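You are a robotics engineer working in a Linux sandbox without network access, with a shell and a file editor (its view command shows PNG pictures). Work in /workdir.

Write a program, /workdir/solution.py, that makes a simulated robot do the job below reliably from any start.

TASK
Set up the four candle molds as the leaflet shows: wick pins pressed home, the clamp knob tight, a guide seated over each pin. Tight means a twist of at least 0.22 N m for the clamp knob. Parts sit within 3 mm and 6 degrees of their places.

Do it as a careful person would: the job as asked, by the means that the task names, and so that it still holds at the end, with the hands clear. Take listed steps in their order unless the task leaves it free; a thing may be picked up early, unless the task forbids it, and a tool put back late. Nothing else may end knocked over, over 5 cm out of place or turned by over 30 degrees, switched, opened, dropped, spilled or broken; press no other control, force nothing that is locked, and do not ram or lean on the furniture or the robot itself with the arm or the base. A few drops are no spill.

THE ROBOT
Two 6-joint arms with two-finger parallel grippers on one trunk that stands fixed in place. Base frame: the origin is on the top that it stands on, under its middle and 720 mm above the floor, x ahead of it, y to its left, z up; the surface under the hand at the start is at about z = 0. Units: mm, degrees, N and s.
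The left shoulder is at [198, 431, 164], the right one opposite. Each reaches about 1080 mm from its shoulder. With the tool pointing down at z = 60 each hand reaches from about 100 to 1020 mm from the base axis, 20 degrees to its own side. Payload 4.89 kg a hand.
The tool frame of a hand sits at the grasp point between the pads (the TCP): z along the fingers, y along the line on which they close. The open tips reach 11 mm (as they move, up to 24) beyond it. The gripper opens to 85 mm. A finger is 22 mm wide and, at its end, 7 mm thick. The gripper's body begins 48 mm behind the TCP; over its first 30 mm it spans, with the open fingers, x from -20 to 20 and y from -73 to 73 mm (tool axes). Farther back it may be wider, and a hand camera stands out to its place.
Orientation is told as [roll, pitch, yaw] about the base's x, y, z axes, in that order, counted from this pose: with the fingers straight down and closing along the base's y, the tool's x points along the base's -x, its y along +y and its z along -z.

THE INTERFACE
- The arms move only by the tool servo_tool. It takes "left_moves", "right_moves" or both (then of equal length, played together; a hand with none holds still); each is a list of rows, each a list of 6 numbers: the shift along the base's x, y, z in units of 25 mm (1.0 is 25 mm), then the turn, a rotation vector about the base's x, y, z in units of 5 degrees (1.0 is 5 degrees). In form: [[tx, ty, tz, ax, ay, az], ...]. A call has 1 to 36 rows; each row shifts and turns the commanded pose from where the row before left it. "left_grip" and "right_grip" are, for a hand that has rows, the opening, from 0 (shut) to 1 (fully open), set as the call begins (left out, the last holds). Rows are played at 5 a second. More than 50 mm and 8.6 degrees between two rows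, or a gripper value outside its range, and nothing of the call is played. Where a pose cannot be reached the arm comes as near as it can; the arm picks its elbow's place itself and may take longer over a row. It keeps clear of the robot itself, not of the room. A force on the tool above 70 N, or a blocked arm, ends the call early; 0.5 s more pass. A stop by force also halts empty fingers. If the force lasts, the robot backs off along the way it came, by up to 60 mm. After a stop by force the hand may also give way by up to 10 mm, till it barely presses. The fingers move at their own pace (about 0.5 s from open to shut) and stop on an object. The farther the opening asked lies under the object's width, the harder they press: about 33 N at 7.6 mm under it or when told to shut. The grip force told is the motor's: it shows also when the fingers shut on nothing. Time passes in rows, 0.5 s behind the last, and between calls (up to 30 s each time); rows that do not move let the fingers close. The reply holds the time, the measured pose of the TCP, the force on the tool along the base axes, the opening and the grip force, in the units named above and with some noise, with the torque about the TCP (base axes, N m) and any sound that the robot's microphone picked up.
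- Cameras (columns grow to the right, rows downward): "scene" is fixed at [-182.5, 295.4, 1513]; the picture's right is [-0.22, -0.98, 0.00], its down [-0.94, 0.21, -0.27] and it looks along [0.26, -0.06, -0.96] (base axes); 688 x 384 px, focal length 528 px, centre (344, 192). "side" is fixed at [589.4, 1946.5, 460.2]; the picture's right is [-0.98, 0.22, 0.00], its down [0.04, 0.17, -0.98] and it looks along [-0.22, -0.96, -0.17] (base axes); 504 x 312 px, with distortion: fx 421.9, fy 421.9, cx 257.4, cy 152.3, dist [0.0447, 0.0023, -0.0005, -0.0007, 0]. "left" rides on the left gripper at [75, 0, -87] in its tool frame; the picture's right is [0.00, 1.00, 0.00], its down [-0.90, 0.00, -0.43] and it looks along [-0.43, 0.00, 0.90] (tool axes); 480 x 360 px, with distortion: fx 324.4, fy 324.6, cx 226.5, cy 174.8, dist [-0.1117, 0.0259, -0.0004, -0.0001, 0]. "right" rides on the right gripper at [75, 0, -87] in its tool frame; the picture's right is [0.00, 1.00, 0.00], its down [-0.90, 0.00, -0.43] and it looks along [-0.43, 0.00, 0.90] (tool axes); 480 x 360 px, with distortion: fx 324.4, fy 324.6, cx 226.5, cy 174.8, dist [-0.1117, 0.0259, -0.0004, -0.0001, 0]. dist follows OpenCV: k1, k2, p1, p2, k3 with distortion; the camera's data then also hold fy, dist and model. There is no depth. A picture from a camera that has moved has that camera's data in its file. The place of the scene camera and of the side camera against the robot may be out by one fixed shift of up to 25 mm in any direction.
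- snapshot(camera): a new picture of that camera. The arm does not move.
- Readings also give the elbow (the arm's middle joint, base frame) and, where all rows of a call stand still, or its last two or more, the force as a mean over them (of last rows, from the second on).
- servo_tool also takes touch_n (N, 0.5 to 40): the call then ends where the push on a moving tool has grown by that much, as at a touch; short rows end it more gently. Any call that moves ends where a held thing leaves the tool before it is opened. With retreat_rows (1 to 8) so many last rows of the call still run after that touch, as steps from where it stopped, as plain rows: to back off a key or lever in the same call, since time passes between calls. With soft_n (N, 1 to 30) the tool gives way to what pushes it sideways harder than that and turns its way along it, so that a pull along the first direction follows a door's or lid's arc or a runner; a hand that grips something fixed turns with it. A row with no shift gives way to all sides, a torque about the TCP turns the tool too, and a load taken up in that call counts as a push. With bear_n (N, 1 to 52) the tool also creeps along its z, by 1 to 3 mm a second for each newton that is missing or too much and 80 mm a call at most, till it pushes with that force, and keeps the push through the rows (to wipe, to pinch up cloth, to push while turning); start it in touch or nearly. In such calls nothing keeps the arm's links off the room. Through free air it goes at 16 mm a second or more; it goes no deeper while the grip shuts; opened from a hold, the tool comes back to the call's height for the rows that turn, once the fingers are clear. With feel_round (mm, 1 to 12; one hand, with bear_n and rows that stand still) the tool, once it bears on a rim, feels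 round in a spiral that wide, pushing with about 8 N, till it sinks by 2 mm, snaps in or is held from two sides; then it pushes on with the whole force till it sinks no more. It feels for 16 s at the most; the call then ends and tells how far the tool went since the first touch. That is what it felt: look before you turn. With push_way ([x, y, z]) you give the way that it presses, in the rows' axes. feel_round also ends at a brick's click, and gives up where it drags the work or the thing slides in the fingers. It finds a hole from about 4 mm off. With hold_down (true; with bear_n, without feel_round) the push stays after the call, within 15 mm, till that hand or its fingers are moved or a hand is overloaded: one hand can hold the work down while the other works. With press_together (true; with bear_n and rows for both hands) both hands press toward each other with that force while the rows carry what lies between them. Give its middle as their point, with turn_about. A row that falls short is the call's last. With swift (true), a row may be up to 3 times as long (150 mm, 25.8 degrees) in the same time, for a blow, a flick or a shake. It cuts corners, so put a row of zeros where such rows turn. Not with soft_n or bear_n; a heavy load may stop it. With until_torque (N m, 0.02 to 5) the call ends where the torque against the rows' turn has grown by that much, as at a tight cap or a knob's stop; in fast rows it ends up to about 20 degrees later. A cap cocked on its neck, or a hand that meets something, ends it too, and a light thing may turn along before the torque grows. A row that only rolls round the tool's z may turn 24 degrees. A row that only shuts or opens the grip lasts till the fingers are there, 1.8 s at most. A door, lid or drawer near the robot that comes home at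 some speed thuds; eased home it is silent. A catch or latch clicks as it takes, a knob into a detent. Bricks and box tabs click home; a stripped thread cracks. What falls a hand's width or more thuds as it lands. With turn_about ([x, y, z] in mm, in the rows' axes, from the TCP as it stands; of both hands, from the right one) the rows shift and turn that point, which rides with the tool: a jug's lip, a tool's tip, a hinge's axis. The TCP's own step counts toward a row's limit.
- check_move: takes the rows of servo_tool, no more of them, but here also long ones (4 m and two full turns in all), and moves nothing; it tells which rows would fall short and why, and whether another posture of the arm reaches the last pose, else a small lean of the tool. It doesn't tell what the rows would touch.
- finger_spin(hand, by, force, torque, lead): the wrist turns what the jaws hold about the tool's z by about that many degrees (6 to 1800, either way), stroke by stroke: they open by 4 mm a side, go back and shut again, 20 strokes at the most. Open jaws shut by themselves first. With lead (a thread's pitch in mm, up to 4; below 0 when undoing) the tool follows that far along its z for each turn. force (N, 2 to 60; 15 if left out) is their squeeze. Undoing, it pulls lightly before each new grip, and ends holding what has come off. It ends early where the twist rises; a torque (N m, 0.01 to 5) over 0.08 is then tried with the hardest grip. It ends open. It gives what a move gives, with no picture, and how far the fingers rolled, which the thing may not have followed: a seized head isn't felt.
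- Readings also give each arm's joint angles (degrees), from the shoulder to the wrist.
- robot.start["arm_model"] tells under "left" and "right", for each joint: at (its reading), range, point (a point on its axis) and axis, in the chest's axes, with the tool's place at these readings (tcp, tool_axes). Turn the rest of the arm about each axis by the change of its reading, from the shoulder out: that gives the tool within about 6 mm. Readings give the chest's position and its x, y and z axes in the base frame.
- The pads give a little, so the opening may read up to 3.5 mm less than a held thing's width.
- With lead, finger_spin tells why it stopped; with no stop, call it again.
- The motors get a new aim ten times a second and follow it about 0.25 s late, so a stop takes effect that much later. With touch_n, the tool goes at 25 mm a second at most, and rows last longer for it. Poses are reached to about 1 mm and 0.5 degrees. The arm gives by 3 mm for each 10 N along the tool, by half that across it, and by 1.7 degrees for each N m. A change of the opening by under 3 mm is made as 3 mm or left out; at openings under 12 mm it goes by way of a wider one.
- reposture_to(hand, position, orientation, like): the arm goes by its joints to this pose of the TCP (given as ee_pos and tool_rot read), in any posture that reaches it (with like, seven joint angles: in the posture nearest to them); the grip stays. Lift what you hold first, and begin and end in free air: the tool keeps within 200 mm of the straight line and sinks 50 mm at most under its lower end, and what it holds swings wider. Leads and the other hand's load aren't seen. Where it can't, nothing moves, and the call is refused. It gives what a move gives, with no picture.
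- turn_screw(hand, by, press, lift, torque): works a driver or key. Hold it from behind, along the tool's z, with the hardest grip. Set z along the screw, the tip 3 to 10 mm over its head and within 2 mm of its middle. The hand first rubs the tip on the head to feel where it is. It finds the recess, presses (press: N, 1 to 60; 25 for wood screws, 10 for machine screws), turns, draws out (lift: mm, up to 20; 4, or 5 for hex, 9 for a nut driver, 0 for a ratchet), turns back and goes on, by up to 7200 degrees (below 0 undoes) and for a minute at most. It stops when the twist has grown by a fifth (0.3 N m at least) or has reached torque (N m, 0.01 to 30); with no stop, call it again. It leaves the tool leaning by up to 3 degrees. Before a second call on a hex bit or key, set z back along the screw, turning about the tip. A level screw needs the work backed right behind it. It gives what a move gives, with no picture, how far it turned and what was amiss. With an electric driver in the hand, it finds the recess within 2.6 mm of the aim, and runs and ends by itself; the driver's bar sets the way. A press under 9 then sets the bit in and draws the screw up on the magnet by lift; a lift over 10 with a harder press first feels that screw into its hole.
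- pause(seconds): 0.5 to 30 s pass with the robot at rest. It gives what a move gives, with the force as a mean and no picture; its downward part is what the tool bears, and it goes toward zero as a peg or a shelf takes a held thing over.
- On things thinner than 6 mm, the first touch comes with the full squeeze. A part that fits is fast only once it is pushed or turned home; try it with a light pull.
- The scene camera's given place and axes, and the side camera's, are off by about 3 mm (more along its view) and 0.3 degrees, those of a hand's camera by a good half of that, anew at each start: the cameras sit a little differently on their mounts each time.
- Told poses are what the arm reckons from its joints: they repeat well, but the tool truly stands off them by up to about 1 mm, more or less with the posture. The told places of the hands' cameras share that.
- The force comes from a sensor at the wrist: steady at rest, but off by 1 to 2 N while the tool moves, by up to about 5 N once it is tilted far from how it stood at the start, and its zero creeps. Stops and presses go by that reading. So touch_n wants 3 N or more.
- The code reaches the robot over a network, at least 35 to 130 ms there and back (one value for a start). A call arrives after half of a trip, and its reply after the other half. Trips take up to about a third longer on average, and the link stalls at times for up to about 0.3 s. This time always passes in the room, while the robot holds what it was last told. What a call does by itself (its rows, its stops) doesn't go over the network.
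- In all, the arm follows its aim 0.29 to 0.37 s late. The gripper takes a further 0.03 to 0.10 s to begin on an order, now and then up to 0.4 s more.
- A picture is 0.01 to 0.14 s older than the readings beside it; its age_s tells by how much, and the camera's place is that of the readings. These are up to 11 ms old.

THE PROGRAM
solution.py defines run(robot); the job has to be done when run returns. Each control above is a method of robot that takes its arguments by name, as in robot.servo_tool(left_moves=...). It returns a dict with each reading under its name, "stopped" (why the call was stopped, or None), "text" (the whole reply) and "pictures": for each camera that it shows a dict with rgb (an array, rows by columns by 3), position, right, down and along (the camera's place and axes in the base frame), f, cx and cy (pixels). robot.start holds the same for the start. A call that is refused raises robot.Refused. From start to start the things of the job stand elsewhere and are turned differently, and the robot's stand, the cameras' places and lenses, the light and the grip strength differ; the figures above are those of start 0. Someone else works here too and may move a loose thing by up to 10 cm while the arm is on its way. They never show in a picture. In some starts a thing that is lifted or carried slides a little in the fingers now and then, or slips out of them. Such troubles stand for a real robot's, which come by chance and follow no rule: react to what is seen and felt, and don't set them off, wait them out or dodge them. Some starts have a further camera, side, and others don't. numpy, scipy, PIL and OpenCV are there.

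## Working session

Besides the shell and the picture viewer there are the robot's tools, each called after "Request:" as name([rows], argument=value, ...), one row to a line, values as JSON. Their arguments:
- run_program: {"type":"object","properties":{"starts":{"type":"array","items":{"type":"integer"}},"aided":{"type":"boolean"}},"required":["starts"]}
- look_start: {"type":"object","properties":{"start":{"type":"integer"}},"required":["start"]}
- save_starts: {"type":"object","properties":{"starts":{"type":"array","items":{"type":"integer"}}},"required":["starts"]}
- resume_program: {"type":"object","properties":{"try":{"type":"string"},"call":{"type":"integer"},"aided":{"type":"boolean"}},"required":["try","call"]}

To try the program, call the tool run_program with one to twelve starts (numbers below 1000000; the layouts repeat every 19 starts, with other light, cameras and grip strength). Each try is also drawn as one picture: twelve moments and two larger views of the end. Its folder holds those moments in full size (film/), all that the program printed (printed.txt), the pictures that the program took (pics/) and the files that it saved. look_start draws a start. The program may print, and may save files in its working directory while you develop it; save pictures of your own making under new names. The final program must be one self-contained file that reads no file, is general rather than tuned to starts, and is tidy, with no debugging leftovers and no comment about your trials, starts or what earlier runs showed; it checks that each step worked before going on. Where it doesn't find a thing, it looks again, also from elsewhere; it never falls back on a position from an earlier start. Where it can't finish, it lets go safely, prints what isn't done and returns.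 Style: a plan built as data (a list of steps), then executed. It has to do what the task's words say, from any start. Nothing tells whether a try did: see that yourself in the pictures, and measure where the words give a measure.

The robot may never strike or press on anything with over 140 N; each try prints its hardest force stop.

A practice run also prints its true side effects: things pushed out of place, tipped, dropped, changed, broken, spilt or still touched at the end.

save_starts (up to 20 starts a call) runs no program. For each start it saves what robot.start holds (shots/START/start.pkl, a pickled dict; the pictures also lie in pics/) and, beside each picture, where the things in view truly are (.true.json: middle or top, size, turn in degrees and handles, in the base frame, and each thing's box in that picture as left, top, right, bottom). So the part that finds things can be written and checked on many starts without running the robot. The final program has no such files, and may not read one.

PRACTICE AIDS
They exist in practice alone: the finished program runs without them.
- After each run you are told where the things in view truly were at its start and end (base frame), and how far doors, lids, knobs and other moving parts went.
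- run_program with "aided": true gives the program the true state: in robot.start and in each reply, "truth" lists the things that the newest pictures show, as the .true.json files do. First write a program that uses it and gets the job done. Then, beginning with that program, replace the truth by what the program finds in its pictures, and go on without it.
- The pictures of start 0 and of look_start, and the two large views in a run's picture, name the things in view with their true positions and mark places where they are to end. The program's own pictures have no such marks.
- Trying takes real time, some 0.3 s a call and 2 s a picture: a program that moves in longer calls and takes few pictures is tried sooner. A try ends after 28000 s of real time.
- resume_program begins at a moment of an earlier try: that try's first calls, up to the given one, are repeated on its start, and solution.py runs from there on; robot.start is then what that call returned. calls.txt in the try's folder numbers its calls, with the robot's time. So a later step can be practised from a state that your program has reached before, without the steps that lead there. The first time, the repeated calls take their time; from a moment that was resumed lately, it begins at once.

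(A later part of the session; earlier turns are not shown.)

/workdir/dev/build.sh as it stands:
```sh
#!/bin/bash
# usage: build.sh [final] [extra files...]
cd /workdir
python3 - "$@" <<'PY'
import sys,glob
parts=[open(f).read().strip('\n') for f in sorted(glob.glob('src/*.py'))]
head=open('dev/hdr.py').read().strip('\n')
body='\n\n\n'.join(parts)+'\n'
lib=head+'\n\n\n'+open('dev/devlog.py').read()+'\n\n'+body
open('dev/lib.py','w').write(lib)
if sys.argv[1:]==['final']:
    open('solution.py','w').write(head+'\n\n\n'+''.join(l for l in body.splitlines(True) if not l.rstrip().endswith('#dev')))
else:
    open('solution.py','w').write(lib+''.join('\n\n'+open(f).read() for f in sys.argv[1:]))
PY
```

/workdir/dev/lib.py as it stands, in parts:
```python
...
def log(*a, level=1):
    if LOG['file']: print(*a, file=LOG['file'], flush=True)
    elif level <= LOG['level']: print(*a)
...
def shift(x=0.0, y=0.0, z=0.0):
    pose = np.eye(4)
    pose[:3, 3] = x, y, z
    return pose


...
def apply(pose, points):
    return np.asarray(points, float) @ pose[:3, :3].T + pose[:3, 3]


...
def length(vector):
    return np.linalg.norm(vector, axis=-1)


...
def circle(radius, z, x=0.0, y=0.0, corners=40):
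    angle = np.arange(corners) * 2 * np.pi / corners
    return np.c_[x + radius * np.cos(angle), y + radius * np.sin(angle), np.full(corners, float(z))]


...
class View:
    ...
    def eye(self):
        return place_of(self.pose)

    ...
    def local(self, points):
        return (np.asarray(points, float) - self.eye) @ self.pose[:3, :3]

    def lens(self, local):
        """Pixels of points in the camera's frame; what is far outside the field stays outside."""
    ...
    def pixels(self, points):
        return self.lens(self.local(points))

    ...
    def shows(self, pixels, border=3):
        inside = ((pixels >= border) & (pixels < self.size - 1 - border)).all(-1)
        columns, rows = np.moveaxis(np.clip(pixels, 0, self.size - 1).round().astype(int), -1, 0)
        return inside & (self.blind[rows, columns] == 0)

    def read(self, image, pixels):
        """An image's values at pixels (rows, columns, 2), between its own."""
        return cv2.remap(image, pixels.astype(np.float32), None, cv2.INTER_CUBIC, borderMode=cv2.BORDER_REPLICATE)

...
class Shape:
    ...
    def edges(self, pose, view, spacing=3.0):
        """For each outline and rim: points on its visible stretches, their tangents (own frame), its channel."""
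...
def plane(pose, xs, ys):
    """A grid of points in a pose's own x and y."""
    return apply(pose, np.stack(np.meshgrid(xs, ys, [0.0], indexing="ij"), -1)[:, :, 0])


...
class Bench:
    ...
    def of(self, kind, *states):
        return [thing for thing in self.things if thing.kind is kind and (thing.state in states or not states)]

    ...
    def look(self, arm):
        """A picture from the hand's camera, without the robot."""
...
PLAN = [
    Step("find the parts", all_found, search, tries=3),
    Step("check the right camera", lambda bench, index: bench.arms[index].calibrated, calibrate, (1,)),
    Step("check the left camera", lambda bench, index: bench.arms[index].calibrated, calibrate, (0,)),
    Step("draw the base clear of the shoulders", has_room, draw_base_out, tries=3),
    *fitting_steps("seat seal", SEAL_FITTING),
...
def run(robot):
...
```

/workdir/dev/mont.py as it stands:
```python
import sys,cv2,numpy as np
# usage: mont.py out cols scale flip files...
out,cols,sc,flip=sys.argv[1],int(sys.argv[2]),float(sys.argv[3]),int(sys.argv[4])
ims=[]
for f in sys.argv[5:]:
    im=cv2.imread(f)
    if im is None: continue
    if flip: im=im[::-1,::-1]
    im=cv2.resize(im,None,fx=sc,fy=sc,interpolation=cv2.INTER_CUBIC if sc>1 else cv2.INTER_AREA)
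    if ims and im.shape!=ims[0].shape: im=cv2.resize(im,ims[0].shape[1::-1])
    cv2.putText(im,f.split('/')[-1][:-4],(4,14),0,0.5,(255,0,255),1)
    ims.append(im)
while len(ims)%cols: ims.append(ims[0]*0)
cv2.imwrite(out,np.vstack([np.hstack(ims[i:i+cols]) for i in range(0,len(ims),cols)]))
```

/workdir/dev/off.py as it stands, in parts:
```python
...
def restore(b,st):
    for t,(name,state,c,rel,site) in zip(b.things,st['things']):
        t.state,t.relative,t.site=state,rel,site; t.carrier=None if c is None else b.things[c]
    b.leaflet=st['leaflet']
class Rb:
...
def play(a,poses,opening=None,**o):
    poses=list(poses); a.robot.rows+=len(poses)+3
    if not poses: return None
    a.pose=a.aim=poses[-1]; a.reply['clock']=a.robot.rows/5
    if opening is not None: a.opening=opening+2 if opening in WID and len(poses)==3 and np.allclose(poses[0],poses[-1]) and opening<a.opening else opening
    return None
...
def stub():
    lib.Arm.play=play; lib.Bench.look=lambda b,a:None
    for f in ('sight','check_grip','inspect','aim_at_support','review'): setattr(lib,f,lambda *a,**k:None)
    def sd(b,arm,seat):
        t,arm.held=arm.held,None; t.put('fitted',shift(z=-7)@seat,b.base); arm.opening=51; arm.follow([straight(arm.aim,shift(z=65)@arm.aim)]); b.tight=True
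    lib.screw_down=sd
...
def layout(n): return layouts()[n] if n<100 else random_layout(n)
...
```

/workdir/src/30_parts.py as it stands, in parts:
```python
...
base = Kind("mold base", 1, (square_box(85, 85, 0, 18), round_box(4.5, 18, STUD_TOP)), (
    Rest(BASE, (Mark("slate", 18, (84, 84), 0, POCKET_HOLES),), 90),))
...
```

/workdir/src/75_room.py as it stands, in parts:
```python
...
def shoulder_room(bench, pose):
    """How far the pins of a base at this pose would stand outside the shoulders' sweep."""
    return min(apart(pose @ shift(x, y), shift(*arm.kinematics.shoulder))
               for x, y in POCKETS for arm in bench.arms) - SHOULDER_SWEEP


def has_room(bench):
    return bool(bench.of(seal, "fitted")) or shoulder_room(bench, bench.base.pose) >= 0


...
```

```bash
cd /workdir; python3 - <<'E'
def sub(f,a,b):
    s=open(f).read(); assert s.count(a)==1,(f,a,s.count(a)); open(f,'w').write(s.replace(a,b))
sub('src/75_room.py','''    return bool(bench.of(seal, "fitted")) or shoulder_room(bench, bench.base.pose) >= 0''','''    return bench.base.pose is not None and (bool(bench.of(seal, "fitted")) or shoulder_room(bench, bench.base.pose) >= 0)''')
E
dev/build.sh; cd dev; cat > smoke.py <<'E'
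# runs the real loop with pictures stubbed out: catches plain errors
from off import *
stub(); n=int(sys.argv[1]) if sys.argv[1:] else 8; st=layout(n)
def fake_search(b): restore(b,st)
def fake_cal(b,i): b.arms[i].calibrated=True
import dataclasses
lib.PLAN[:]=[dataclasses.replace(s,action={lib.search:fake_search,lib.calibrate:fake_cal}.get(s.action,s.action)) for s in PLAN]
lib.log=lambda *a,**k:None
lib.run(Rb(n))
E
OMP_NUM_THREADS=1 python3 smoke.py 7; cat /tmp/rand1.txt | cut -c1-250
```

```text
stand tube 1: the fingers did not close on the mold tube
stand tube 1: the fingers did not close on the mold tube
stand tube 1: the fingers did not close on the mold tube
stand tube 1: the fingers did not close on the mold tube
stand tube 1: the fingers did not close on the mold tube
Not done: stand tube 1; stand tube 2; stand tube 3; stand tube 4; lay on the clamp plate; put on the clamp knob; seat guide 1; seat guide 2; seat guide 3; seat guide 4
100 FAIL stand tube 1: the fingers did not close on the mold tube takes seL seL seL seL piR piR piR piR tuL rows 272s cpu 7s
101 FAIL stand tube 1: the fingers did not close on the mold tube takes seL seL seL seL piL piL piR piR tuL rows 257s cpu 6s
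102 FAIL stand tube 1: the fingers did not close on the mold tube takes seR seL seL seL piR piR piR piR tuL rows 289s cpu 7s
103 FAIL press home wick pin 3: the fingers did not close on the pin guide takes seL seR seL seL > seL piR piR guR rows 241s cpu 76s
104 FAIL stand tube 1: the fingers did not close on the mold tube takes seL seL seL seL piR piR piL piL tuL rows 284s cpu 9s
105 FAIL stand tube 1: the fingers did not close on the mold tube takes seL seL seL seL piR piR piR piR tuL rows 268s cpu 7s
106 FAIL stand tube 1: the fingers did not close on the mold tube takes DRAW26 seL seR seL seL > seL piL piL piR piR tuL rows 331s cpu 10s
```

```bash
cd /workdir/dev; pkill -f off.py; sed -i 's/a.opening=opening+2 if opening in WID/a.opening=next(w for w in sorted({h.width for k in KINDS for r in k.rests for h in r.holds if h.squeeze==opening},reverse=True) if w<a.opening-5)-0.5 if opening in WID and opening<a.opening-6/' off.py; grep -n "a.opening=" off.py; export OMP_NUM_THREADS=1 OPENBLAS_NUM_THREADS=1; python3 smoke.py 7; nohup python3 off.py $(seq 100 170) > /tmp/rand1.txt 2>&1 &
```

```text
19:    if opening is not None: a.opening=next(w for w in sorted({h.width for k in KINDS for r in k.rests for h in r.holds if h.squeeze==opening},reverse=True) if w<a.opening-5)-0.5 if opening in WID and opening<a.opening-6 and len(poses)==3 and np.allclose(poses[0],poses[-1]) and opening<a.opening else opening
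The four molds are set up.
```

Request:
run_program(starts=[10,11,12,7])

```text
start 10: the program ran to its end; ended at 1436 s after 486 calls; force stops 0; side effects: none; picture: runs/024_start10/film.png
truly, at the start (base frame, mm): mold base middle [276.0, -112.0, 62.0], turned -90.0 degrees; rubber seal middle [89.0, -100.0, 12.0], turned -80.0 degrees; mold tube middle [414.0, 261.0, 38.0], turned 154.0 degrees; pin guide middle [202.0, -270.0, 10.0], turned 109.0 degrees; rubber seal middle [67.0, 292.0, 12.0], turned 153.0 degrees; mold tube middle [415.0, -185.0, 38.0], turned 93.0 degrees; pin guide middle [-7.0, -280.0, 10.0], turned -142.0 degrees; rubber seal middle [299.0, 83.0, 12.0], turned -14.0 degrees; mold tube middle [459.0, 169.0, 38.0], turned 79.0 degrees; pin guide middle [361.0, -284.0, 10.0], turned 88.0 degrees; rubber seal middle [244.0, 223.0, 12.0], turned -177.0 degrees; mold tube middle [279.0, 377.0, 38.0], turned 23.0 degrees; pin guide middle [12.0, -198.0, 10.0], turned 64.0 degrees; clamp plate middle [219.0, -594.0, 12.0], turned -108.0 degrees; wick pin middle [280.0, -259.0, 63.0], turned -79.0 degrees; clamp knob middle [490.0, -329.0, 13.0], turned -26.0 degrees
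truly, at the end (base frame, mm): mold base middle [276.0, -112.0, 62.0], turned -90.0 degrees; rubber seal middle [235.0, -71.0, 23.0], turned 157.0 degrees; mold tube middle [234.0, -155.0, 63.0], turned -160.0 degrees; pin guide middle [202.0, -270.0, 10.0], turned 109.0 degrees; rubber seal middle [319.0, -154.0, 23.0], turned 17.0 degrees; mold tube middle [319.0, -70.0, 63.0], turned 138.0 degrees; pin guide middle [235.0, -155.0, 103.0], turned -45.0 degrees; rubber seal middle [318.0, -70.0, 23.0], turned 151.0 degrees; mold tube middle [235.0, -70.0, 63.0], turned 92.0 degrees; pin guide middle [319.0, -71.0, 103.0], turned -45.0 degrees; rubber seal middle [234.0, -155.0, 23.0], turned -70.0 degrees; mold tube middle [319.0, -154.0, 63.0], turned -51.0 degrees; pin guide middle [234.0, -71.0, 103.0], turned 45.0 degrees; clamp plate middle [277.0, -113.0, 101.0], turned 0.0 degrees; wick pin middle [318.0, -70.0, 74.0], turned 8.0 degrees; wick pin middle [235.0, -71.0, 74.0], turned 110.0 degrees
seat seal 1: the rubber seal is not where it was
seat seal 2: the fingers did not close on the rubber seal
seat seal 4: the mold base is not where it was
seat guide 4: no pin guide can be brought to its place
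seat guide 4: no pin guide can be brought to its place
seat guide 4: no pin guide can be brought to its place
seat guide 4: no pin guide can be brought to its place
seat guide 4: no pin guide can be brought to its place
Not done: seat guide 4

start 11: the program ran to its end; ended at 1194 s after 445 calls; force stops 0; side effects: none; picture: runs/024_start11/film.png
truly, at the start (base frame, mm): mold base middle [289.0, -183.0, 62.0], turned -95.0 degrees; rubber seal middle [200.0, -18.0, 12.0], turned -114.0 degrees; mold tube middle [166.0, 87.0, 38.0], turned -67.0 degrees; pin guide middle [426.0, -319.0, 10.0], turned 137.0 degrees; rubber seal middle [311.0, 121.0, 12.0], turned -33.0 degrees; mold tube middle [98.0, -124.0, 38.0], turned 73.0 degrees; pin guide middle [518.0, -542.0, 10.0], turned -20.0 degrees; rubber seal middle [228.0, 301.0, 12.0], turned 152.0 degrees; mold tube middle [22.0, 124.0, 38.0], turned 178.0 degrees; pin guide middle [369.0, -424.0, 10.0], turned -155.0 degrees; rubber seal middle [439.0, 221.0, 12.0], turned 65.0 degrees; mold tube middle [317.0, 305.0, 38.0], turned -177.0 degrees; pin guide middle [466.0, -447.0, 10.0], turned 137.0 degrees; clamp plate middle [191.0, -681.0, 12.0], turned -96.0 degrees; wick pin middle [291.0, -397.0, 63.0], turned -95.0 degrees; wick pin middle [288.0, -437.0, 63.0], turned -95.0 degrees
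truly, at the end (base frame, mm): mold base middle [289.0, -183.0, 62.0], turned -95.0 degrees; rubber seal middle [251.0, -137.0, 23.0], turned 123.0 degrees; mold tube middle [242.0, -222.0, 63.0], turned 78.0 degrees; pin guide middle [251.0, -137.0, 103.0], turned -140.0 degrees; rubber seal middle [243.0, -222.0, 23.0], turned 66.0 degrees; mold tube middle [251.0, -137.0, 63.0], turned -171.0 degrees; pin guide middle [334.0, -144.0, 103.0], turned 130.0 degrees; rubber seal middle [334.0, -145.0, 23.0], turned 180.0 degrees; mold tube middle [326.0, -229.0, 63.0], turned -127.0 degrees; pin guide middle [243.0, -221.0, 103.0], turned -50.0 degrees; rubber seal middle [327.0, -229.0, 23.0], turned 61.0 degrees; mold tube middle [335.0, -144.0, 63.0], turned -93.0 degrees; pin guide middle [327.0, -229.0, 103.0], turned -140.0 degrees; clamp plate middle [289.0, -183.0, 101.0], turned -5.0 degrees; wick pin middle [251.0, -137.0, 74.0], turned 109.0 degrees; wick pin middle [243.0, -222.0, 75.0], turned 63.0 degrees
seat seal 1: the rubber seal has left the right hand
lay on the clamp plate: the clamp plate is not where it was
The four molds are set up.

start 12: the program ran to its end; ended at 346 s after 139 calls; force stops 0; side effects: none; picture: runs/024_start12/film.png
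truly, at the start (base frame, mm): mold base middle [265.0, 235.0, 62.0], turned -86.0 degrees; rubber seal middle [327.0, 86.0, 12.0], turned 140.0 degrees; mold tube middle [513.0, 557.0, 38.0], turned -20.0 degrees; pin guide middle [369.0, -155.0, 10.0], turned -99.0 degrees; rubber seal middle [407.0, 308.0, 12.0], turned 7.0 degrees; mold tube middle [204.0, 483.0, 38.0], turned -112.0 degrees; pin guide middle [397.0, 185.0, 10.0], turned 66.0 degrees; rubber seal middle [141.0, 637.0, 12.0], turned 94.0 degrees; mold tube middle [436.0, 395.0, 38.0], turned -54.0 degrees; pin guide middle [495.0, -152.0, 10.0], turned 139.0 degrees; rubber seal middle [325.0, 712.0, 12.0], turned -24.0 degrees; mold tube middle [304.0, 520.0, 38.0], turned 39.0 degrees; pin guide middle [130.0, -16.0, 10.0], turned -58.0 degrees; clamp plate middle [203.0, -248.0, 12.0], turned -168.0 degrees; wick pin middle [198.0, -1.0, 63.0], turned -90.0 degrees; clamp knob middle [401.0, 34.0, 13.0], turned 99.0 degrees
truly, at the end (base frame, mm): mold base middle [265.0, 235.0, 62.0], turned -86.0 degrees; rubber seal middle [327.0, 86.0, 12.0], turned 140.0 degrees; mold tube middle [513.0, 557.0, 38.0], turned -20.0 degrees; pin guide middle [369.0, -155.0, 10.0], turned -99.0 degrees; rubber seal middle [407.0, 308.0, 12.0], turned 7.0 degrees; mold tube middle [204.0, 483.0, 38.0], turned -112.0 degrees; pin guide middle [397.0, 185.0, 10.0], turned 66.0 degrees; rubber seal middle [141.0, 637.0, 12.0], turned 94.0 degrees; mold tube middle [436.0, 395.0, 38.0], turned -54.0 degrees; pin guide middle [495.0, -152.0, 10.0], turned 139.0 degrees; rubber seal middle [325.0, 712.0, 12.0], turned -24.0 degrees; mold tube middle [304.0, 520.0, 38.0], turned 39.0 degrees; pin guide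 middle [130.0, -16.0, 10.0], turned -58.0 degrees; clamp plate middle [203.0, -248.0, 12.0], turned -168.0 degrees; wick pin middle [198.0, -1.0, 63.0], turned -90.0 degrees; clamp knob middle [401.0, 34.0, 13.0], turned 99.0 degrees
find the parts: not found: leaflet
find the parts: not found: leaflet
find the parts: not found: leaflet
Not done: find the parts; check the right camera; check the left camera; draw the base clear of the shoulders; seat seal 1; seat seal 2; seat seal 3; seat seal 4; press home wick pin 1; press home wick pin 2; press home wick pin 3; press home wick pin 4; stand tube 1; stand tube 2; stand tube 3; stand tube 4; lay on the clamp plate; put on the clamp knob; seat guide 1; seat guide 2; seat guide 3; seat guide 4

start 7: the program ran to its end; ended at 319 s after 128 calls; force stops 0; side effects: none; picture: runs/024_start7/film.png
truly, at the start (base frame, mm): mold base middle [217.0, 222.0, 62.0], turned 6.0 degrees; rubber seal middle [386.0, 134.0, 12.0], turned 132.0 degrees; mold tube middle [424.0, 313.0, 38.0], turned -179.0 degrees; pin guide middle [103.0, 38.0, 10.0], turned 15.0 degrees; rubber seal middle [202.0, 389.0, 12.0], turned -106.0 degrees; mold tube middle [212.0, 484.0, 38.0], turned 134.0 degrees; pin guide middle [426.0, 63.0, 10.0], turned 167.0 degrees; rubber seal middle [451.0, 433.0, 12.0], turned 17.0 degrees; mold tube middle [179.0, 681.0, 38.0], turned -170.0 degrees; pin guide middle [310.0, 72.0, 10.0], turned -68.0 degrees; rubber seal middle [334.0, 406.0, 12.0], turned 70.0 degrees; mold tube middle [400.0, 574.0, 38.0], turned -123.0 degrees; pin guide middle [367.0, -182.0, 10.0], turned -112.0 degrees; clamp plate middle [98.0, -207.0, 12.0], turned -18.0 degrees; wick pin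 middle [211.0, -64.0, 63.0], turned -90.0 degrees; clamp knob middle [30.0, 115.0, 13.0], turned 158.0 degrees
truly, at the end (base frame, mm): mold base middle [217.0, 222.0, 62.0], turned 6.0 degrees; rubber seal middle [386.0, 134.0, 12.0], turned 132.0 degrees; mold tube middle [424.0, 313.0, 38.0], turned -179.0 degrees; pin guide middle [103.0, 38.0, 10.0], turned 15.0 degrees; rubber seal middle [202.0, 389.0, 12.0], turned -106.0 degrees; mold tube middle [212.0, 484.0, 38.0], turned 134.0 degrees; pin guide middle [426.0, 63.0, 10.0], turned 167.0 degrees; rubber seal middle [451.0, 433.0, 12.0], turned 17.0 degrees; mold tube middle [179.0, 681.0, 38.0], turned -170.0 degrees; pin guide middle [310.0, 72.0, 10.0], turned -68.0 degrees; rubber seal middle [334.0, 406.0, 12.0], turned 70.0 degrees; mold tube middle [400.0, 574.0, 38.0], turned -123.0 degrees; pin guide middle [367.0, -182.0, 10.0], turned -112.0 degrees; clamp plate middle [98.0, -207.0, 12.0], turned -18.0 degrees; wick pin middle [211.0, -64.0, 63.0], turned -90.0 degrees; clamp knob middle [30.0, 115.0, 13.0], turned 158.0 degrees
find the parts: not found: leaflet
find the parts: not found: leaflet
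find the parts: not found: leaflet
Not done: find the parts; check the right camera; check the left camera; draw the base clear of the shoulders; seat seal 1; seat seal 2; seat seal 3; seat seal 4; press home wick pin 1; press home wick pin 2; press home wick pin 3; press home wick pin 4; stand tube 1; stand tube 2; stand tube 3; stand tube 4; lay on the clamp plate; put on the clamp knob; seat guide 1; seat guide 2; seat guide 3; seat guide 4
```

```bash
cd /workdir/runs; ls -la --time-style=full-iso 024_*/film.png 024_*/log.txt | cut -c30-; cut -c1-260 /tmp/rand1.txt | grep -c ok; grep -v ' ok ' /tmp/rand1.txt | cut -c1-260; grep -h '^==' 024_start10/log.txt | tail -3;  grep -h '^==' 024_start11/log.txt | tail -1
```

```text
461 1970-01-01 00:00:00.000000000 +0000 024_start10/film.png
393 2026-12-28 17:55:41.685560334 +0000 024_start10/log.txt
689 1970-01-01 00:00:00.000000000 +0000 024_start11/film.png
535 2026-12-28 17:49:54.292457569 +0000 024_start11/log.txt
685 1970-01-01 00:00:00.000000000 +0000 024_start12/film.png
144 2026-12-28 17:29:48.484338459 +0000 024_start12/log.txt
697 1970-01-01 00:00:00.000000000 +0000 024_start7/film.png
057 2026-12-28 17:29:06.153048081 +0000 024_start7/log.txt
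22
103 FAIL press home wick pin 3: no wick pin can be brought to its place takes seL seR seL seL > seL piR piR guR > guR > guR > tuL > guR > rows 351s cpu 430s
111 FAIL press home wick pin 1: no wick pin can be brought to its place takes seL seL seL seL guL > guL > knL > tuL > tuL > rows 238s cpu 542s
112 FAIL press home wick pin 3: no wick pin can be brought to its place takes seL seR seL seL piR piL knR > guR > guR > guR > guR > tuL > rows 414s cpu 102s
121 FAIL seat guide 4: no pin guide can be brought to its place takes seL seR seR seL piR piR piR piR tuL tuL tuL tuL plR knR > knR guR guR guR guL > rows 637s cpu 41s
== seat guide 4 1403 real 1814 cpu 66
== seat guide 4 1403 real 1817 cpu 69
== seat guide 4 1403 real 1820 cpu 72
== seat guide 4 1140 real 1438 cpu 43
```

```bash
cd /workdir/runs; grep -v "as much as\|force on the tool" 024_start10/log.txt | cut -c1-200 | awk '/^  \[v/{printf "%s",$0; next}{print}' | sed -n 1,75p | cut -c1-220; echo ......; grep -A14 "seat seal 1" 024_start11/log.txt | cut -c1-900 | head -30
```

```text
== find the parts 0 real 0 cpu 0
  [v001 left]   sighting rubber seal 0 0.97 (250.0 222.5 0.0 | 0.0 0.0 0.0) 1.0 1.0
   sighting rubber seal 0 0.95 (305.0 85.0 0.0 | 0.0 0.0 0.0) 0.97 1.0
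   sighting mold tube 0 0.86 (417.5 260.0 0.0 | 0.0 0.0 0.0) 0.84 1.0
   sighting mold tube 0 0.77 (282.5 375.0 0.0 | 0.0 0.0 0.0) 0.85 1.0
   sighting mold tube 0 0.65 (462.5 170.0 0.0 | 0.0 0.0 0.0) 0.95 0.63
  looked left 1 lost: ['mold base', 'pin rack', 'clamp plate', 'rubber seal', 'rubber seal', 'mold tube', 'clamp knob', 'pin guide', 'pin guide', 'pin guide', 'pin guide', 'wick pin', 'wick pin', 'wic
  [v002 left]   sighting clamp plate 0 0.56 (67.5 415.0 0.0 | 0.0 0.0 0.0) 0.29 0.85
   sighting rubber seal 0 0.96 (250.0 222.5 0.0 | 0.0 0.0 0.0) 1.0 1.0
   sighting rubber seal 0 0.95 (305.0 85.0 0.0 | 0.0 0.0 0.0) 0.97 1.0
   sighting mold tube 0 0.86 (417.5 260.0 0.0 | 0.0 0.0 0.0) 0.84 1.0
   sighting mold tube 0 0.73 (282.5 375.0 0.0 | 0.0 0.0 0.0) 0.81 1.0
   sighting mold tube 0 0.65 (462.5 170.0 0.0 | 0.0 0.0 0.0) 0.95 0.63
  looked left 2 lost: ['mold base', 'pin rack', 'clamp plate', 'rubber seal', 'rubber seal', 'mold tube', 'clamp knob', 'pin guide', 'pin guide', 'pin guide', 'pin guide', 'wick pin', 'wick pin', 'wic
  [v003 left]   sighting mold base 0 0.31 (280.0 -112.5 0.0 | 0.0 0.0 0.0) 1.0 0.24
   sighting clamp plate 0 0.59 (75.0 410.0 0.0 | 0.0 0.0 53.5) 0.26 0.84
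   sighting clamp plate 0 0.33 (255.0 -122.5 0.0 | 0.0 0.0 42.0) 0.22 0.31
   sighting rubber seal 0 0.97 (302.5 82.5 0.0 | 0.0 0.0 0.0) 1.0 1.0
   sighting rubber seal 0 0.96 (95.0 -97.5 0.0 | 0.0 0.0 0.0) 1.0 1.0
   sighting rubber seal 0 0.95 (75.0 287.5 0.0 | 0.0 0.0 0.0) 1.0 1.0
   sighting rubber seal 0 0.91 (247.5 222.5 0.0 | 0.0 0.0 0.0) 1.0 1.0
   sighting mold tube 0 0.87 (417.5 260.0 0.0 | 0.0 0.0 0.0) 0.84 1.0
   sighting mold tube 0 0.73 (282.5 375.0 0.0 | 0.0 0.0 0.0) 0.81 1.0
   sighting mold tube 0 0.65 (462.5 170.0 0.0 | 0.0 0.0 0.0) 0.95 0.63
   sighting pin guide 0 0.9 (17.5 -195.0 0.0 | 0.0 0.0 57.6) 1.0 0.8
   sighting pin guide 0 0.38 (5.0 -217.5 0.0 | 0.0 0.0 57.6) 0.75 0.41
  looked left 3 lost: ['mold base', 'pin rack', 'clamp plate', 'mold tube', 'clamp knob', 'pin guide', 'pin guide', 'pin guide', 'wick pin', 'wick pin', 'wick pin', 'wick pin'] True
  [v004 right]   sighting mold base 0 0.94 (277.5 -112.5 0.0 | 0.0 0.0 0.0) 0.78 1.0
   sighting pin rack 0 0.74 (292.5 -320.0 0.0 | 0.0 0.0 101.2) 0.98 1.0
   sighting clamp plate 0 0.99 (217.5 -592.5 0.0 | 0.0 0.0 72.6) 1.0 1.0
   sighting clamp plate 0 0.59 (75.0 410.0 0.0 | 0.0 0.0 53.5) 0.26 0.84
   sighting mold tube 0 0.87 (417.5 260.0 0.0 | 0.0 0.0 0.0) 0.84 1.0
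   sighting mold tube 0 0.82 (412.5 -185.0 0.0 | 0.0 0.0 0.0) 0.94 1.0
   sighting mold tube 0 0.73 (282.5 375.0 0.0 | 0.0 0.0 0.0) 0.81 1.0
   sighting mold tube 0 0.65 (462.5 170.0 0.0 | 0.0 0.0 0.0) 0.95 0.63
   sighting clamp knob 0 0.97 (487.5 -330.0 0.0 | 0.0 0.0 0.0) 1.0 1.0
   sighting pin guide 0 0.91 (360.0 -285.0 0.0 | 0.0 0.0 86.4) 0.97 1.0
   sighting pin guide 0 0.9 (17.5 -195.0 0.0 | 0.0 0.0 57.6) 1.0 0.8
   sighting pin guide 0 0.87 (200.0 -270.0 0.0 | 0.0 0.0 115.2) 1.0 1.0
   sighting pin guide 0 0.38 (5.0 -217.5 0.0 | 0.0 0.0 57.6) 0.75 0.41
  looked right 4 lost: ['pin guide'] True
  [v005 right]   sighting pin guide 0 0.93 (360.0 -285.0 0.0 | 0.0 0.0 86.4) 1.0 1.0
   sighting pin guide 0 0.87 (200.0 -270.0 0.0 | 0.0 0.0 115.2) 1.0 1.0
   sighting pin guide 0 0.86 (10.0 -200.0 0.0 | 0.0 0.0 57.6) 0.77 1.0
   sighting pin guide 0 0.63 (-5.0 -280.0 0.0 | 0.0 0.0 43.2) 0.88 0.59
  looked right 5 lost: [] True
  [v006 right]   leaflet (555.0 -12.7 0.0 | 0.0 36.0 0.3) 0.5707710967288309 0.4910394265232975
   sighting mold base 0 0.98 (275.0 -112.5 0.0 | 0.0 0.0 0.0) 0.75 1.0
   sighting pin rack 0 0.85 (290.0 -317.5 0.0 | 0.0 0.0 101.2) 0.98 1.0
   sighting clamp plate 0 0.99 (217.5 -592.5 0.0 | 0.0 0.0 72.6) 1.0 1.0
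   sighting clamp plate 0 0.59 (62.5 -422.5 0.0 | 0.0 0.0 34.4) 0.33 0.68
   sighting clamp plate 0 0.59 (75.0 410.0 0.0 | 0.0 0.0 53.5) 0.26 0.84
   sighting rubber seal 0 0.97 (302.5 82.5 0.0 | 0.0 0.0 0.0) 1.0 1.0
   sighting rubber seal 0 0.95 (75.0 287.5 0.0 | 0.0 0.0 0.0) 1.0 1.0
   sighting rubber seal 0 0.94 (90.0 -100.0 0.0 | 0.0 0.0 0.0) 0.97 1.0
   sighting rubber seal 0 0.91 (247.5 222.5 0.0 | 0.0 0.0 0.0) 1.0 1.0
   sighting mold tube 0 0.85 (412.5 -185.0 0.0 | 0.0 0.0 0.0) 0.97 1.0
   sighting mold tube 0 0.83 (417.5 260.0 0.0 | 0.0 0.0 0.0) 0.84 1.0
   sighting mold tube 0 0.75 (460.0 170.0 0.0 | 0.0 0.0 0.0) 0.85 1.0
   sighting mold tube 0 0.73 (282.5 375.0 0.0 | 0.0 0.0 0.0) 0.81 1.0
   sighting clamp knob 0 0.98 (487.5 -330.0 0.0 | 0.0 0.0 0.0) 1.0 1.0
   sighting pin guide 0 0.94 (360.0 -285.0 0.0 | 0.0 0.0 86.4) 1.0 1.0
   sighting pin guide 0 0.87 (200.0 -270.0 0.0 | 0.0 0.0 115.2) 1.0 1.0
   sighting pin guide 0 0.86 (10.0 -200.0 0.0 | 0.0 0.0 57.6) 0.77 1.0
   sighting pin guide 0 0.63 (-5.0 -280.0 0.0 | 0.0 0.0 43.2) 0.88 0.59
  looked right 6 lost: [] False
== check the right camera 45 real 61 cpu 18
  [v007 right]  [v008 right]  [v009 right]  [v010 right]  [v011 right]  mount right 5 (-0.3 1.2 -0.4 | -0.1 -0.0 0.0) (276.7 -112.3 0.0 | 0.0 0.0 0.2) 0.97
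== check the left camera 76 real 83 cpu 18
  [v012 left]  [v013 left]  [v014 left]  [v015 left]  [v016 left]  mount left 5 (0.5 -2.4 -1.7 | 0.1 0.0 -0.0) (277.0 -112.3 0.0 | 0.0 0.0 0.3) 0.96
== seat seal 1 115 real 111 cpu 19
take rubber seal left (299.7 82.1 28.3 | 0.0 0.0 105.0) 115.4
  [v017 left]  sight rubber seal (0.0 0.0 0.0 | 0.0 0.0 0.0) 0.0 1.0
!! seat seal 1: the rubber seal is not where it was
== find the parts 121 real 117 cpu 19
......
== seat seal 1 127 real 119 cpu 18
take rubber seal right (199.4 -15.0 28.3 | 0.0 0.0 90.0) 94.0
  [v017 right]
  sight rubber seal (0.1 -2.1 0.0 | 0.0 0.0 0.0) 1.0 1.0
  [v018 right]
  sight rubber seal (0.2 0.2 0.0 | 0.0 0.0 0.0) 0.98 1.0
   stop right stopped in row 3 (right hand): the held thing left the tool; the commanded pose is now the 50.8 (199.7 -16.9 28.5 | -0.1 0.1 89.8) [-0.34  0.14  0.37]  clock: 168.6
left_ee_pos: [49.3, 842.1, 381.7]
left_tool_rot: [0.2, 0.0, 73.5]
left_ft_force: [0.0, -0.1, 0.0]
left_mean force: [0.09, -0.13, -0.13]
left_moment: [0.01, 0.0, -0.01]
left_grip_width: 85.3
left_finger_force: 0.0
left_joint angles: [-109.9, -12.1, 0.0, 95.7, 83.6, 90.2, -36.3]
--
!! seat seal 1: the rubber seal has left the right hand
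== find the parts 170 real 150 cpu 19
  [v019 right]
   sighting rubber seal 0 0.94 (310.0 120.0 0.0 | 0.0 0.0 0.0) 1.0 0.89
   sighting rubber seal 0 0.91 (200.0 -20.0 0.0 | 0.0 0.0 0.0) 1.0 1.0
   sighting mold base 0 0.58 (287.5 -180.0 0.0 | 0.0 0.0 84.2) 1.0 0.53
   sighting rubber seal 0 0.94 (310.0 120.0 0.0 | 0.0 0.0 0.0) 1.0 0.89
   sighting rubber seal 0 0.91 (200.0 -20.0 0.0 | 0.0 0.0 0.0) 1.0 1.0
   sighting mold tube 0 0.93 (165.0 87.5 0.0 | 0.0 0.0 0.0) 0.99 1.0
   sighting mold tube 0 0.88 (97.5 -125.0 0.0 | 0.0 0.0 0.0) 0.92 1.0
   ends [0.27, 0.23]
   sighting mold tube 1 0.26 (2.5 35.0 0.0 | 0.0 0.0 18.7) 0.27 0.53
  looked right 1 lost: [] False
== seat seal 1 174 real 157 cpu 21
```

```bash
cd /workdir; cat > dev/lg.sh <<'E'
#!/bin/bash
# lg.sh rundir [from-regex] [lines]
grep -av "as much as\|force on the tool\|^   sighting\|^   ends\|^left_\|^right_\|^chest\|^clock\|^stopped\|^$" /workdir/runs/$1/log.txt | cut -c1-210 | awk '/^  \[v/{printf "%s",$1; next}{print}' | awk -v r="${2:-.}" -v n="${3:-1000}" '!on && $0~r{on=1} on && c++<n'
E
chmod +x dev/lg.sh; dev/lg.sh 024_start10 "seat seal 1" 48; echo; dev/lg.sh 024_start11 "lay on" 16; grep -ah "closed [45]" runs/024_start1[01]/log.txt | head -12; grep -a "leaflet" runs/024_start12/log.txt | head -8;  grep -a "leaflet" runs/024_start7/log.txt | head -8; grep -a SOUND runs/024*/log.txt | head -5 | cut -c1-400
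```

```text
== seat seal 1 115 real 111 cpu 19
take rubber seal left (299.7 82.1 28.3 | 0.0 0.0 105.0) 115.4
[v017  sight rubber seal (0.0 0.0 0.0 | 0.0 0.0 0.0) 0.0 1.0
!! seat seal 1: the rubber seal is not where it was
== find the parts 121 real 117 cpu 19
[v018  looked left 1 lost: [] False
== seat seal 1 125 real 124 cpu 22
take rubber seal left (219.9 98.9 28.3 | 0.0 0.0 60.0) 125.2
[v019  sight rubber seal (0.3 0.5 0.0 | 0.0 0.0 0.0) 1.0 1.0
[v020  sight rubber seal (0.3 0.3 0.0 | 0.0 0.0 0.0) 1.0 1.0
  closed 50.3 6.8 [-0.3   0.32  0.95]
[v021  in hand (1.0 0.5 -0.0 | 0.0 0.0 -0.0) 0.86 free (1.0 0.5 -0.6 | 0.0 4.3 0.4) 0.94 50.3
  sight mold base (-1.7 -0.6 0.0 | 0.0 0.0 0.0) 0.76 0.4
  lowered 1.8 True [0.6 0.4] [1.  0.  0.8] 50.3
[v022  sight mold base (1.5 0.2 0.0 | 0.0 0.0 -0.1) 0.79 0.66
  inspect rubber seal (0.3 -0.2 0.9 | 0.0 0.0 0.0) 1.0 1.0
== seat seal 2 171 real 168 cpu 23
take rubber seal right (89.5 -100.4 28.3 | 0.0 0.0 75.0) 82.7
[v023  sight rubber seal (0.1 0.2 0.0 | 0.0 0.0 0.0) 0.97 1.0
[v024  sight rubber seal (0.2 0.4 0.0 | 0.0 0.0 0.0) 0.99 1.0
  closed 49.2 6.2 [-0.32 -0.57  0.25]
!! seat seal 2: the fingers did not close on the rubber seal
== find the parts 204 real 194 cpu 24
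[v025  looked right 1 lost: [] False
== seat seal 2 208 real 200 cpu 27
take rubber seal right (89.9 -100.8 28.3 | 0.0 0.0 75.0) 208.4
[v026  sight rubber seal (-0.0 0.7 0.0 | 0.0 0.0 0.0) 1.0 1.0
[v027  sight rubber seal (0.2 -0.1 0.0 | 0.0 0.0 0.0) 0.99 1.0
  closed 49.6 2.8 [-0.33 -0.02  1.14]
[v028  in hand (0.2 0.2 0.0 | -0.0 0.0 0.0) 0.65 free (0.5 -0.1 -1.8 | 0.0 8.4 0.1) 0.9 49.6
  sight mold base (-0.4 -0.7 0.0 | 0.0 0.0 0.1) 0.74 0.38
   stop right stopped in row 10 (right hand): the held thing left the tool; the commanded pose is now th 49.6 (234.4 -71.1 39.3 | 0.0 -0.1 -45.0) [0.4 0.3 1. ]  clock: 238.8
right joints allow a turn about the tool's z of: [80.0, -260.0]
  lowered -1.0 True [0.2 0.3] [0.4 0.3 1. ] 49.6
[v029  sight mold base (0.2 0.4 0.0 | 0.0 0.0 -0.1) 1.0 0.62
  inspect rubber seal (0.2 -0.6 0.4 | 0.0 0.0 -0.0) 1.0 1.0
== seat seal 3 242 real 241 cpu 28
take rubber seal left (244.7 222.9 28.3 | 0.0 0.0 -60.0) 186.0
[v030  sight rubber seal (0.7 -1.1 0.0 | 0.0 0.0 0.0) 1.0 1.0
[v031  sight rubber seal (0.0 0.2 0.0 | 0.0 0.0 0.0) 1.0 1.0
   stop left stopped in row 3 (left hand): the held thing left the tool; the commanded pose is now the  50.0 (245.5 221.8 27.9 | 0.3 -0.3 -59.9) [-0.07 -0.45  0.56]  clock: 259.6
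left joints allow a turn about the tool's z of: [130.0, -210.0]
  closed 50.0 3.3 [-0.07 -0.45  0.56]
[v032  in hand (-0.3 -0.4 -0.0 | 0.0 0.0 0.0) 0.69 free (0.6 -0.4 -2.1 | -0.0 6.6 -0.2) 0.91 50.0
  sight mold base (0.3 2.0 0.0 | 0.0 0.0 0.1) 0.75 0.37
  lowered -0.7 True [0.1 0.3] [ 1.  -0.9  1.1] 50.0
[v033  sight mold base (0.1 -0.7 0.0 | 0.0 0.0 0.0) 0.82 0.61
  inspect rubber seal (0.2 0.7 0.9 | 0.0 0.0 -0.0) 1.0 1.0

== lay on the clamp plate 751 real 802 cpu 34
take clamp plate right (191.9 -678.4 31.6 | 0.0 0.0 -50.7) 620.5
[v064  sight clamp plate (-4.1 -3.1 0.0 | 0.0 0.0 -1.7) 0.04 0.84
!! lay on the clamp plate: the clamp plate is not where it was
== find the parts 759 real 810 cpu 34
[v065  looked right 1 lost: [] False
== lay on the clamp plate 766 real 817 cpu 37
take clamp plate right (273.1 -642.4 31.6 | 0.0 0.0 -73.0) 765.8
[v066  sight clamp plate (-0.4 1.0 0.0 | 0.0 0.0 0.1) 0.98 0.8
[v067  sight clamp plate (-0.2 -0.5 0.0 | 0.0 0.0 0.0) 0.91 0.7
  closed 23.9 44.2 [-1.31 -0.1   0.73]
[v068  in hand (-0.8 0.3 0.0 | 0.0 0.0 0.1) 0.74 free (-0.7 0.4 -0.4 | 0.0 0.1 0.1) 0.79 23.9
  sight mold base (0.1 -0.2 0.0 | 0.0 0.0 0.1) 0.84 0.31
  lowered 18.3 True [-0.   0.5] [ 0.  -0.1 -2. ] 23.9
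   stop right stopped in row 10 (right hand): it sank and bears again, or is held from two sides; the co 23.9 (287.5 -182.1 121.8 | -0.1 -0.2 17.5) [-1.14  0.03  3.17]  clock: 813.2
right joints allow a turn about the tool's z of: [170.0, -180.0]
  closed 50.3 6.8 [-0.3   0.32  0.95]
  closed 49.2 6.2 [-0.32 -0.57  0.25]
  closed 49.6 2.8 [-0.33 -0.02  1.14]
  closed 50.0 3.3 [-0.07 -0.45  0.56]
  closed 50.0 10.0 [-0.24 -1.1  -0.22]
  closed 50.7 8.1 [-0.51 -0.48  1.45]
  closed 54.0 39.8 [ 0.36 -0.53  1.82]
  closed 52.9 38.7 [-0.66 -0.56  0.17]
  closed 54.0 39.7 [-1.83 -0.76  0.07]
  closed 53.6 39.6 [-0.65 -1.36  0.75]
  closed 55.9 36.2 [0.82 0.2  1.51]
  closed 55.9 36.2 [ 0.14 -0.05  2.41]
!! find the parts: not found: leaflet
!! find the parts: not found: leaflet
!! find the parts: not found: leaflet
!! find the parts: not found: leaflet
!! find the parts: not found: leaflet
!! find the parts: not found: leaflet
runs/024_start10/log.txt:   SOUND tool's z of: [300.0, -40.0]
runs/024_start10/log.txt:   SOUND tool's z of: [80.0, -260.0]
runs/024_start10/log.txt:   SOUND  of: [180.0, -160.0]
runs/024_start10/log.txt:   SOUND tool's z of: [280.0, -60.0]
runs/024_start11/log.txt:   SOUND tool's z of: [90.0, -250.0]
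```

```bash
cd /workdir/runs/024_start12; grep -a looked log.txt | head -16 | cut -c1-100; python3 ../../dev/mont.py /tmp/a.png 4 0.66 1 $(ls pics/*.png | sed -n 5,16p)
```

```text
  looked left 1 lost: ['pin rack', 'clamp plate', 'mold tube', 'pin guide', 'pin guide', 'pin guide'
  looked left 2 lost: ['pin rack', 'clamp plate', 'mold tube', 'pin guide', 'pin guide', 'pin guide'
  looked left 3 lost: ['clamp plate', 'mold tube', 'pin guide', 'pin guide'] True
  looked right 4 lost: ['mold tube', 'pin guide'] True
  looked right 5 lost: ['mold tube', 'pin guide'] True
  looked right 6 lost: ['mold tube'] True
  looked right 7 lost: ['mold tube'] True
  looked right 8 lost: ['mold tube'] True
  looked right 9 lost: ['mold tube'] True
  looked right 10 lost: ['mold tube'] True
  looked left 11 lost: ['mold tube'] True
  looked left 12 lost: ['mold tube'] True
  looked left 13 lost: [] True
  looked left 14 lost: [] True
  looked right 15 lost: [] True
  looked left 1 lost: [] True
```

View /tmp/a.png

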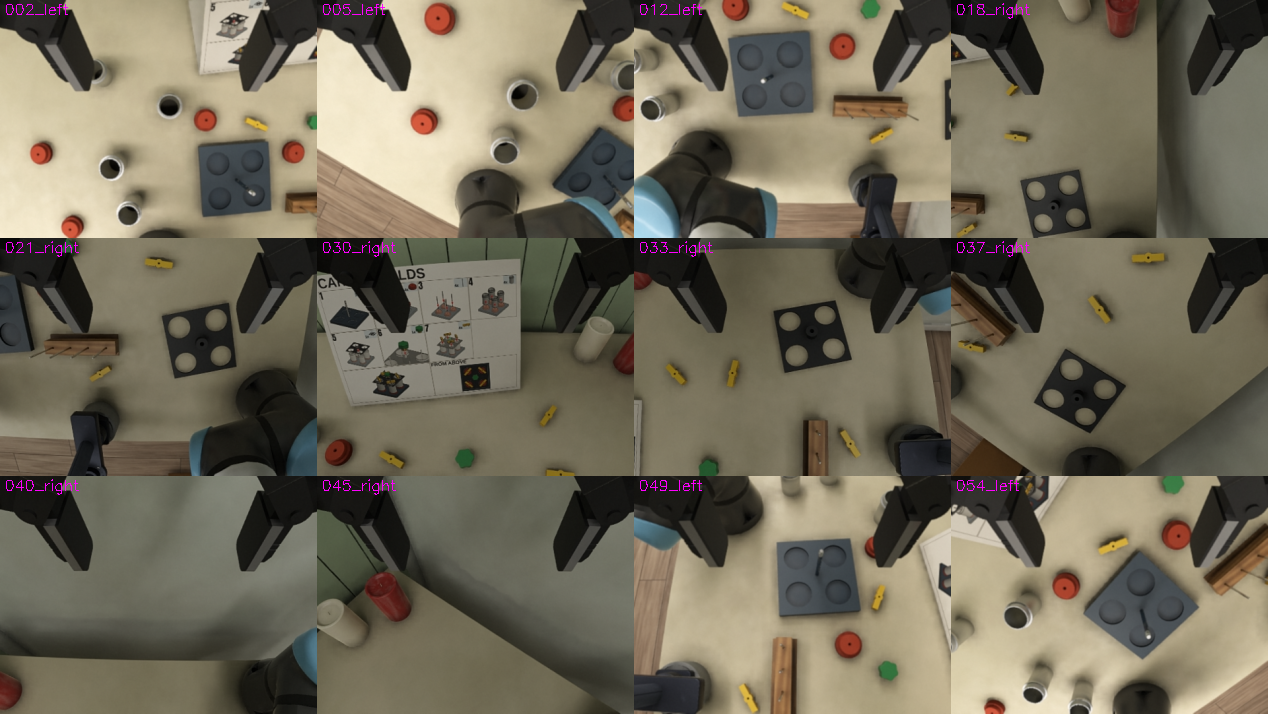

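```bash
cd /workdir/dev; cat > rv.py <<'E'
# saved views of a run
import sys; sys.path.insert(0,'/workdir/dev')
from off import *
import glob
class Snap(Rb):
    offline=True
    def snapshot(s,camera): return {'pictures':{camera:s.picture}}
def load(run,i):
    d=pickle.load(open(f'/workdir/runs/{run}/v{i:03d}.pkl','rb')); n=int(run.split('start')[1])
    pic=dict(d['picture']); pic['rgb']=cv2.imdecode(pic['rgb'],1)
    r=Snap(n); r.picture=pic; b=Bench(r); st=d['state']; restore(b,st)
    for a,s in zip(b.arms,st['arms']):
        a.pose=a.aim=s['pose']; a.opening=s['opening']; a.tint=s['tint']; a.mount=s['mount']; a.grip=s['grip']; a.calibrated=s['calibrated']
        a.held=None if s['held'] is None else b.things[s['held']]
        if a.held: a.hold=min((h for r_ in a.held.kind.rests for h in r_.holds),key=lambda h:sum(getattr(h,k)!=v for k,v in s['hold'].items() if hasattr(h,k)))
    arm=b.arms[d['arm']=='right']; v=b.look(arm); v.rgb=pic['rgb']
    return b,arm,v
def views(run,idx): return [load(run,i)[2] for i in idx]
def draw(v,items=(),scale=2,blind=True):
    im=cv2.resize(np.clip(v.colours*170,0,255).astype(np.uint8)[...,::-1],None,fx=scale,fy=scale,interpolation=cv2.INTER_CUBIC)
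    if blind:
        cs,_=cv2.findContours(cv2.resize(v.blind,None,fx=scale,fy=scale,interpolation=0),cv2.RETR_LIST,cv2.CHAIN_APPROX_SIMPLE); cv2.drawContours(im,cs,-1,(255,128,0),1)
    for shape,pose in items:
        for pts,_,_ in shape.edges(pose,v,4.0):
            for p in v.pixels(apply(pose,pts)): cv2.circle(im,tuple(((p+.5)*scale-.5).round().astype(int).tolist()),1,(255,0,255),-1)
    return np.ascontiguousarray(im[::-1,::-1])
def sheet(ims,cols,out='/tmp/a.png'):
    ims=list(ims)
    while len(ims)%cols: ims.append(ims[0]*0)
    cv2.imwrite(out,np.vstack([np.hstack(ims[i:i+cols]) for i in range(0,len(ims),cols)]))
def ortho(vs,z=0,xs=(-100,820),ys=(-1000,1000),pitch=3):
    P=plane(shift(z=z),np.arange(xs[1],xs[0],-pitch),np.arange(ys[1],ys[0],-pitch)); tot=np.zeros(P.shape,np.float32); w=np.zeros(P.shape[:2],np.float32)
    for v in vs:
        loc=v.local(P); px=v.lens(loc); k=v.shows(px)*(loc[...,2]>0)*((np.maximum(v.eye[2]-z,0)/length(loc))**10+.002)
        tot+=k[...,None]*v.read(v.colours,px); w+=k
    return np.clip(tot/(w[...,None]+1e-9)*170,0,255).astype(np.uint8)[...,::-1].copy()
E
cat > t1.py <<'E'
from rv import *
ims=[]
for run,n in (('024_start12',15),('024_start7',15),('024_start10',6),('024_start11',6)):
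    vs=views(run,range(1,n+1)); im=ortho(vs)
    for y in range(-1000,1000,100): cv2.line(im,(int((1000-y)/3),0),(int((1000-y)/3),12 if y else 40),(0,0,255),1)
    ims.append(im)
sheet(ims,2)
E
python3 t1.py
```

```text
(no output)
```

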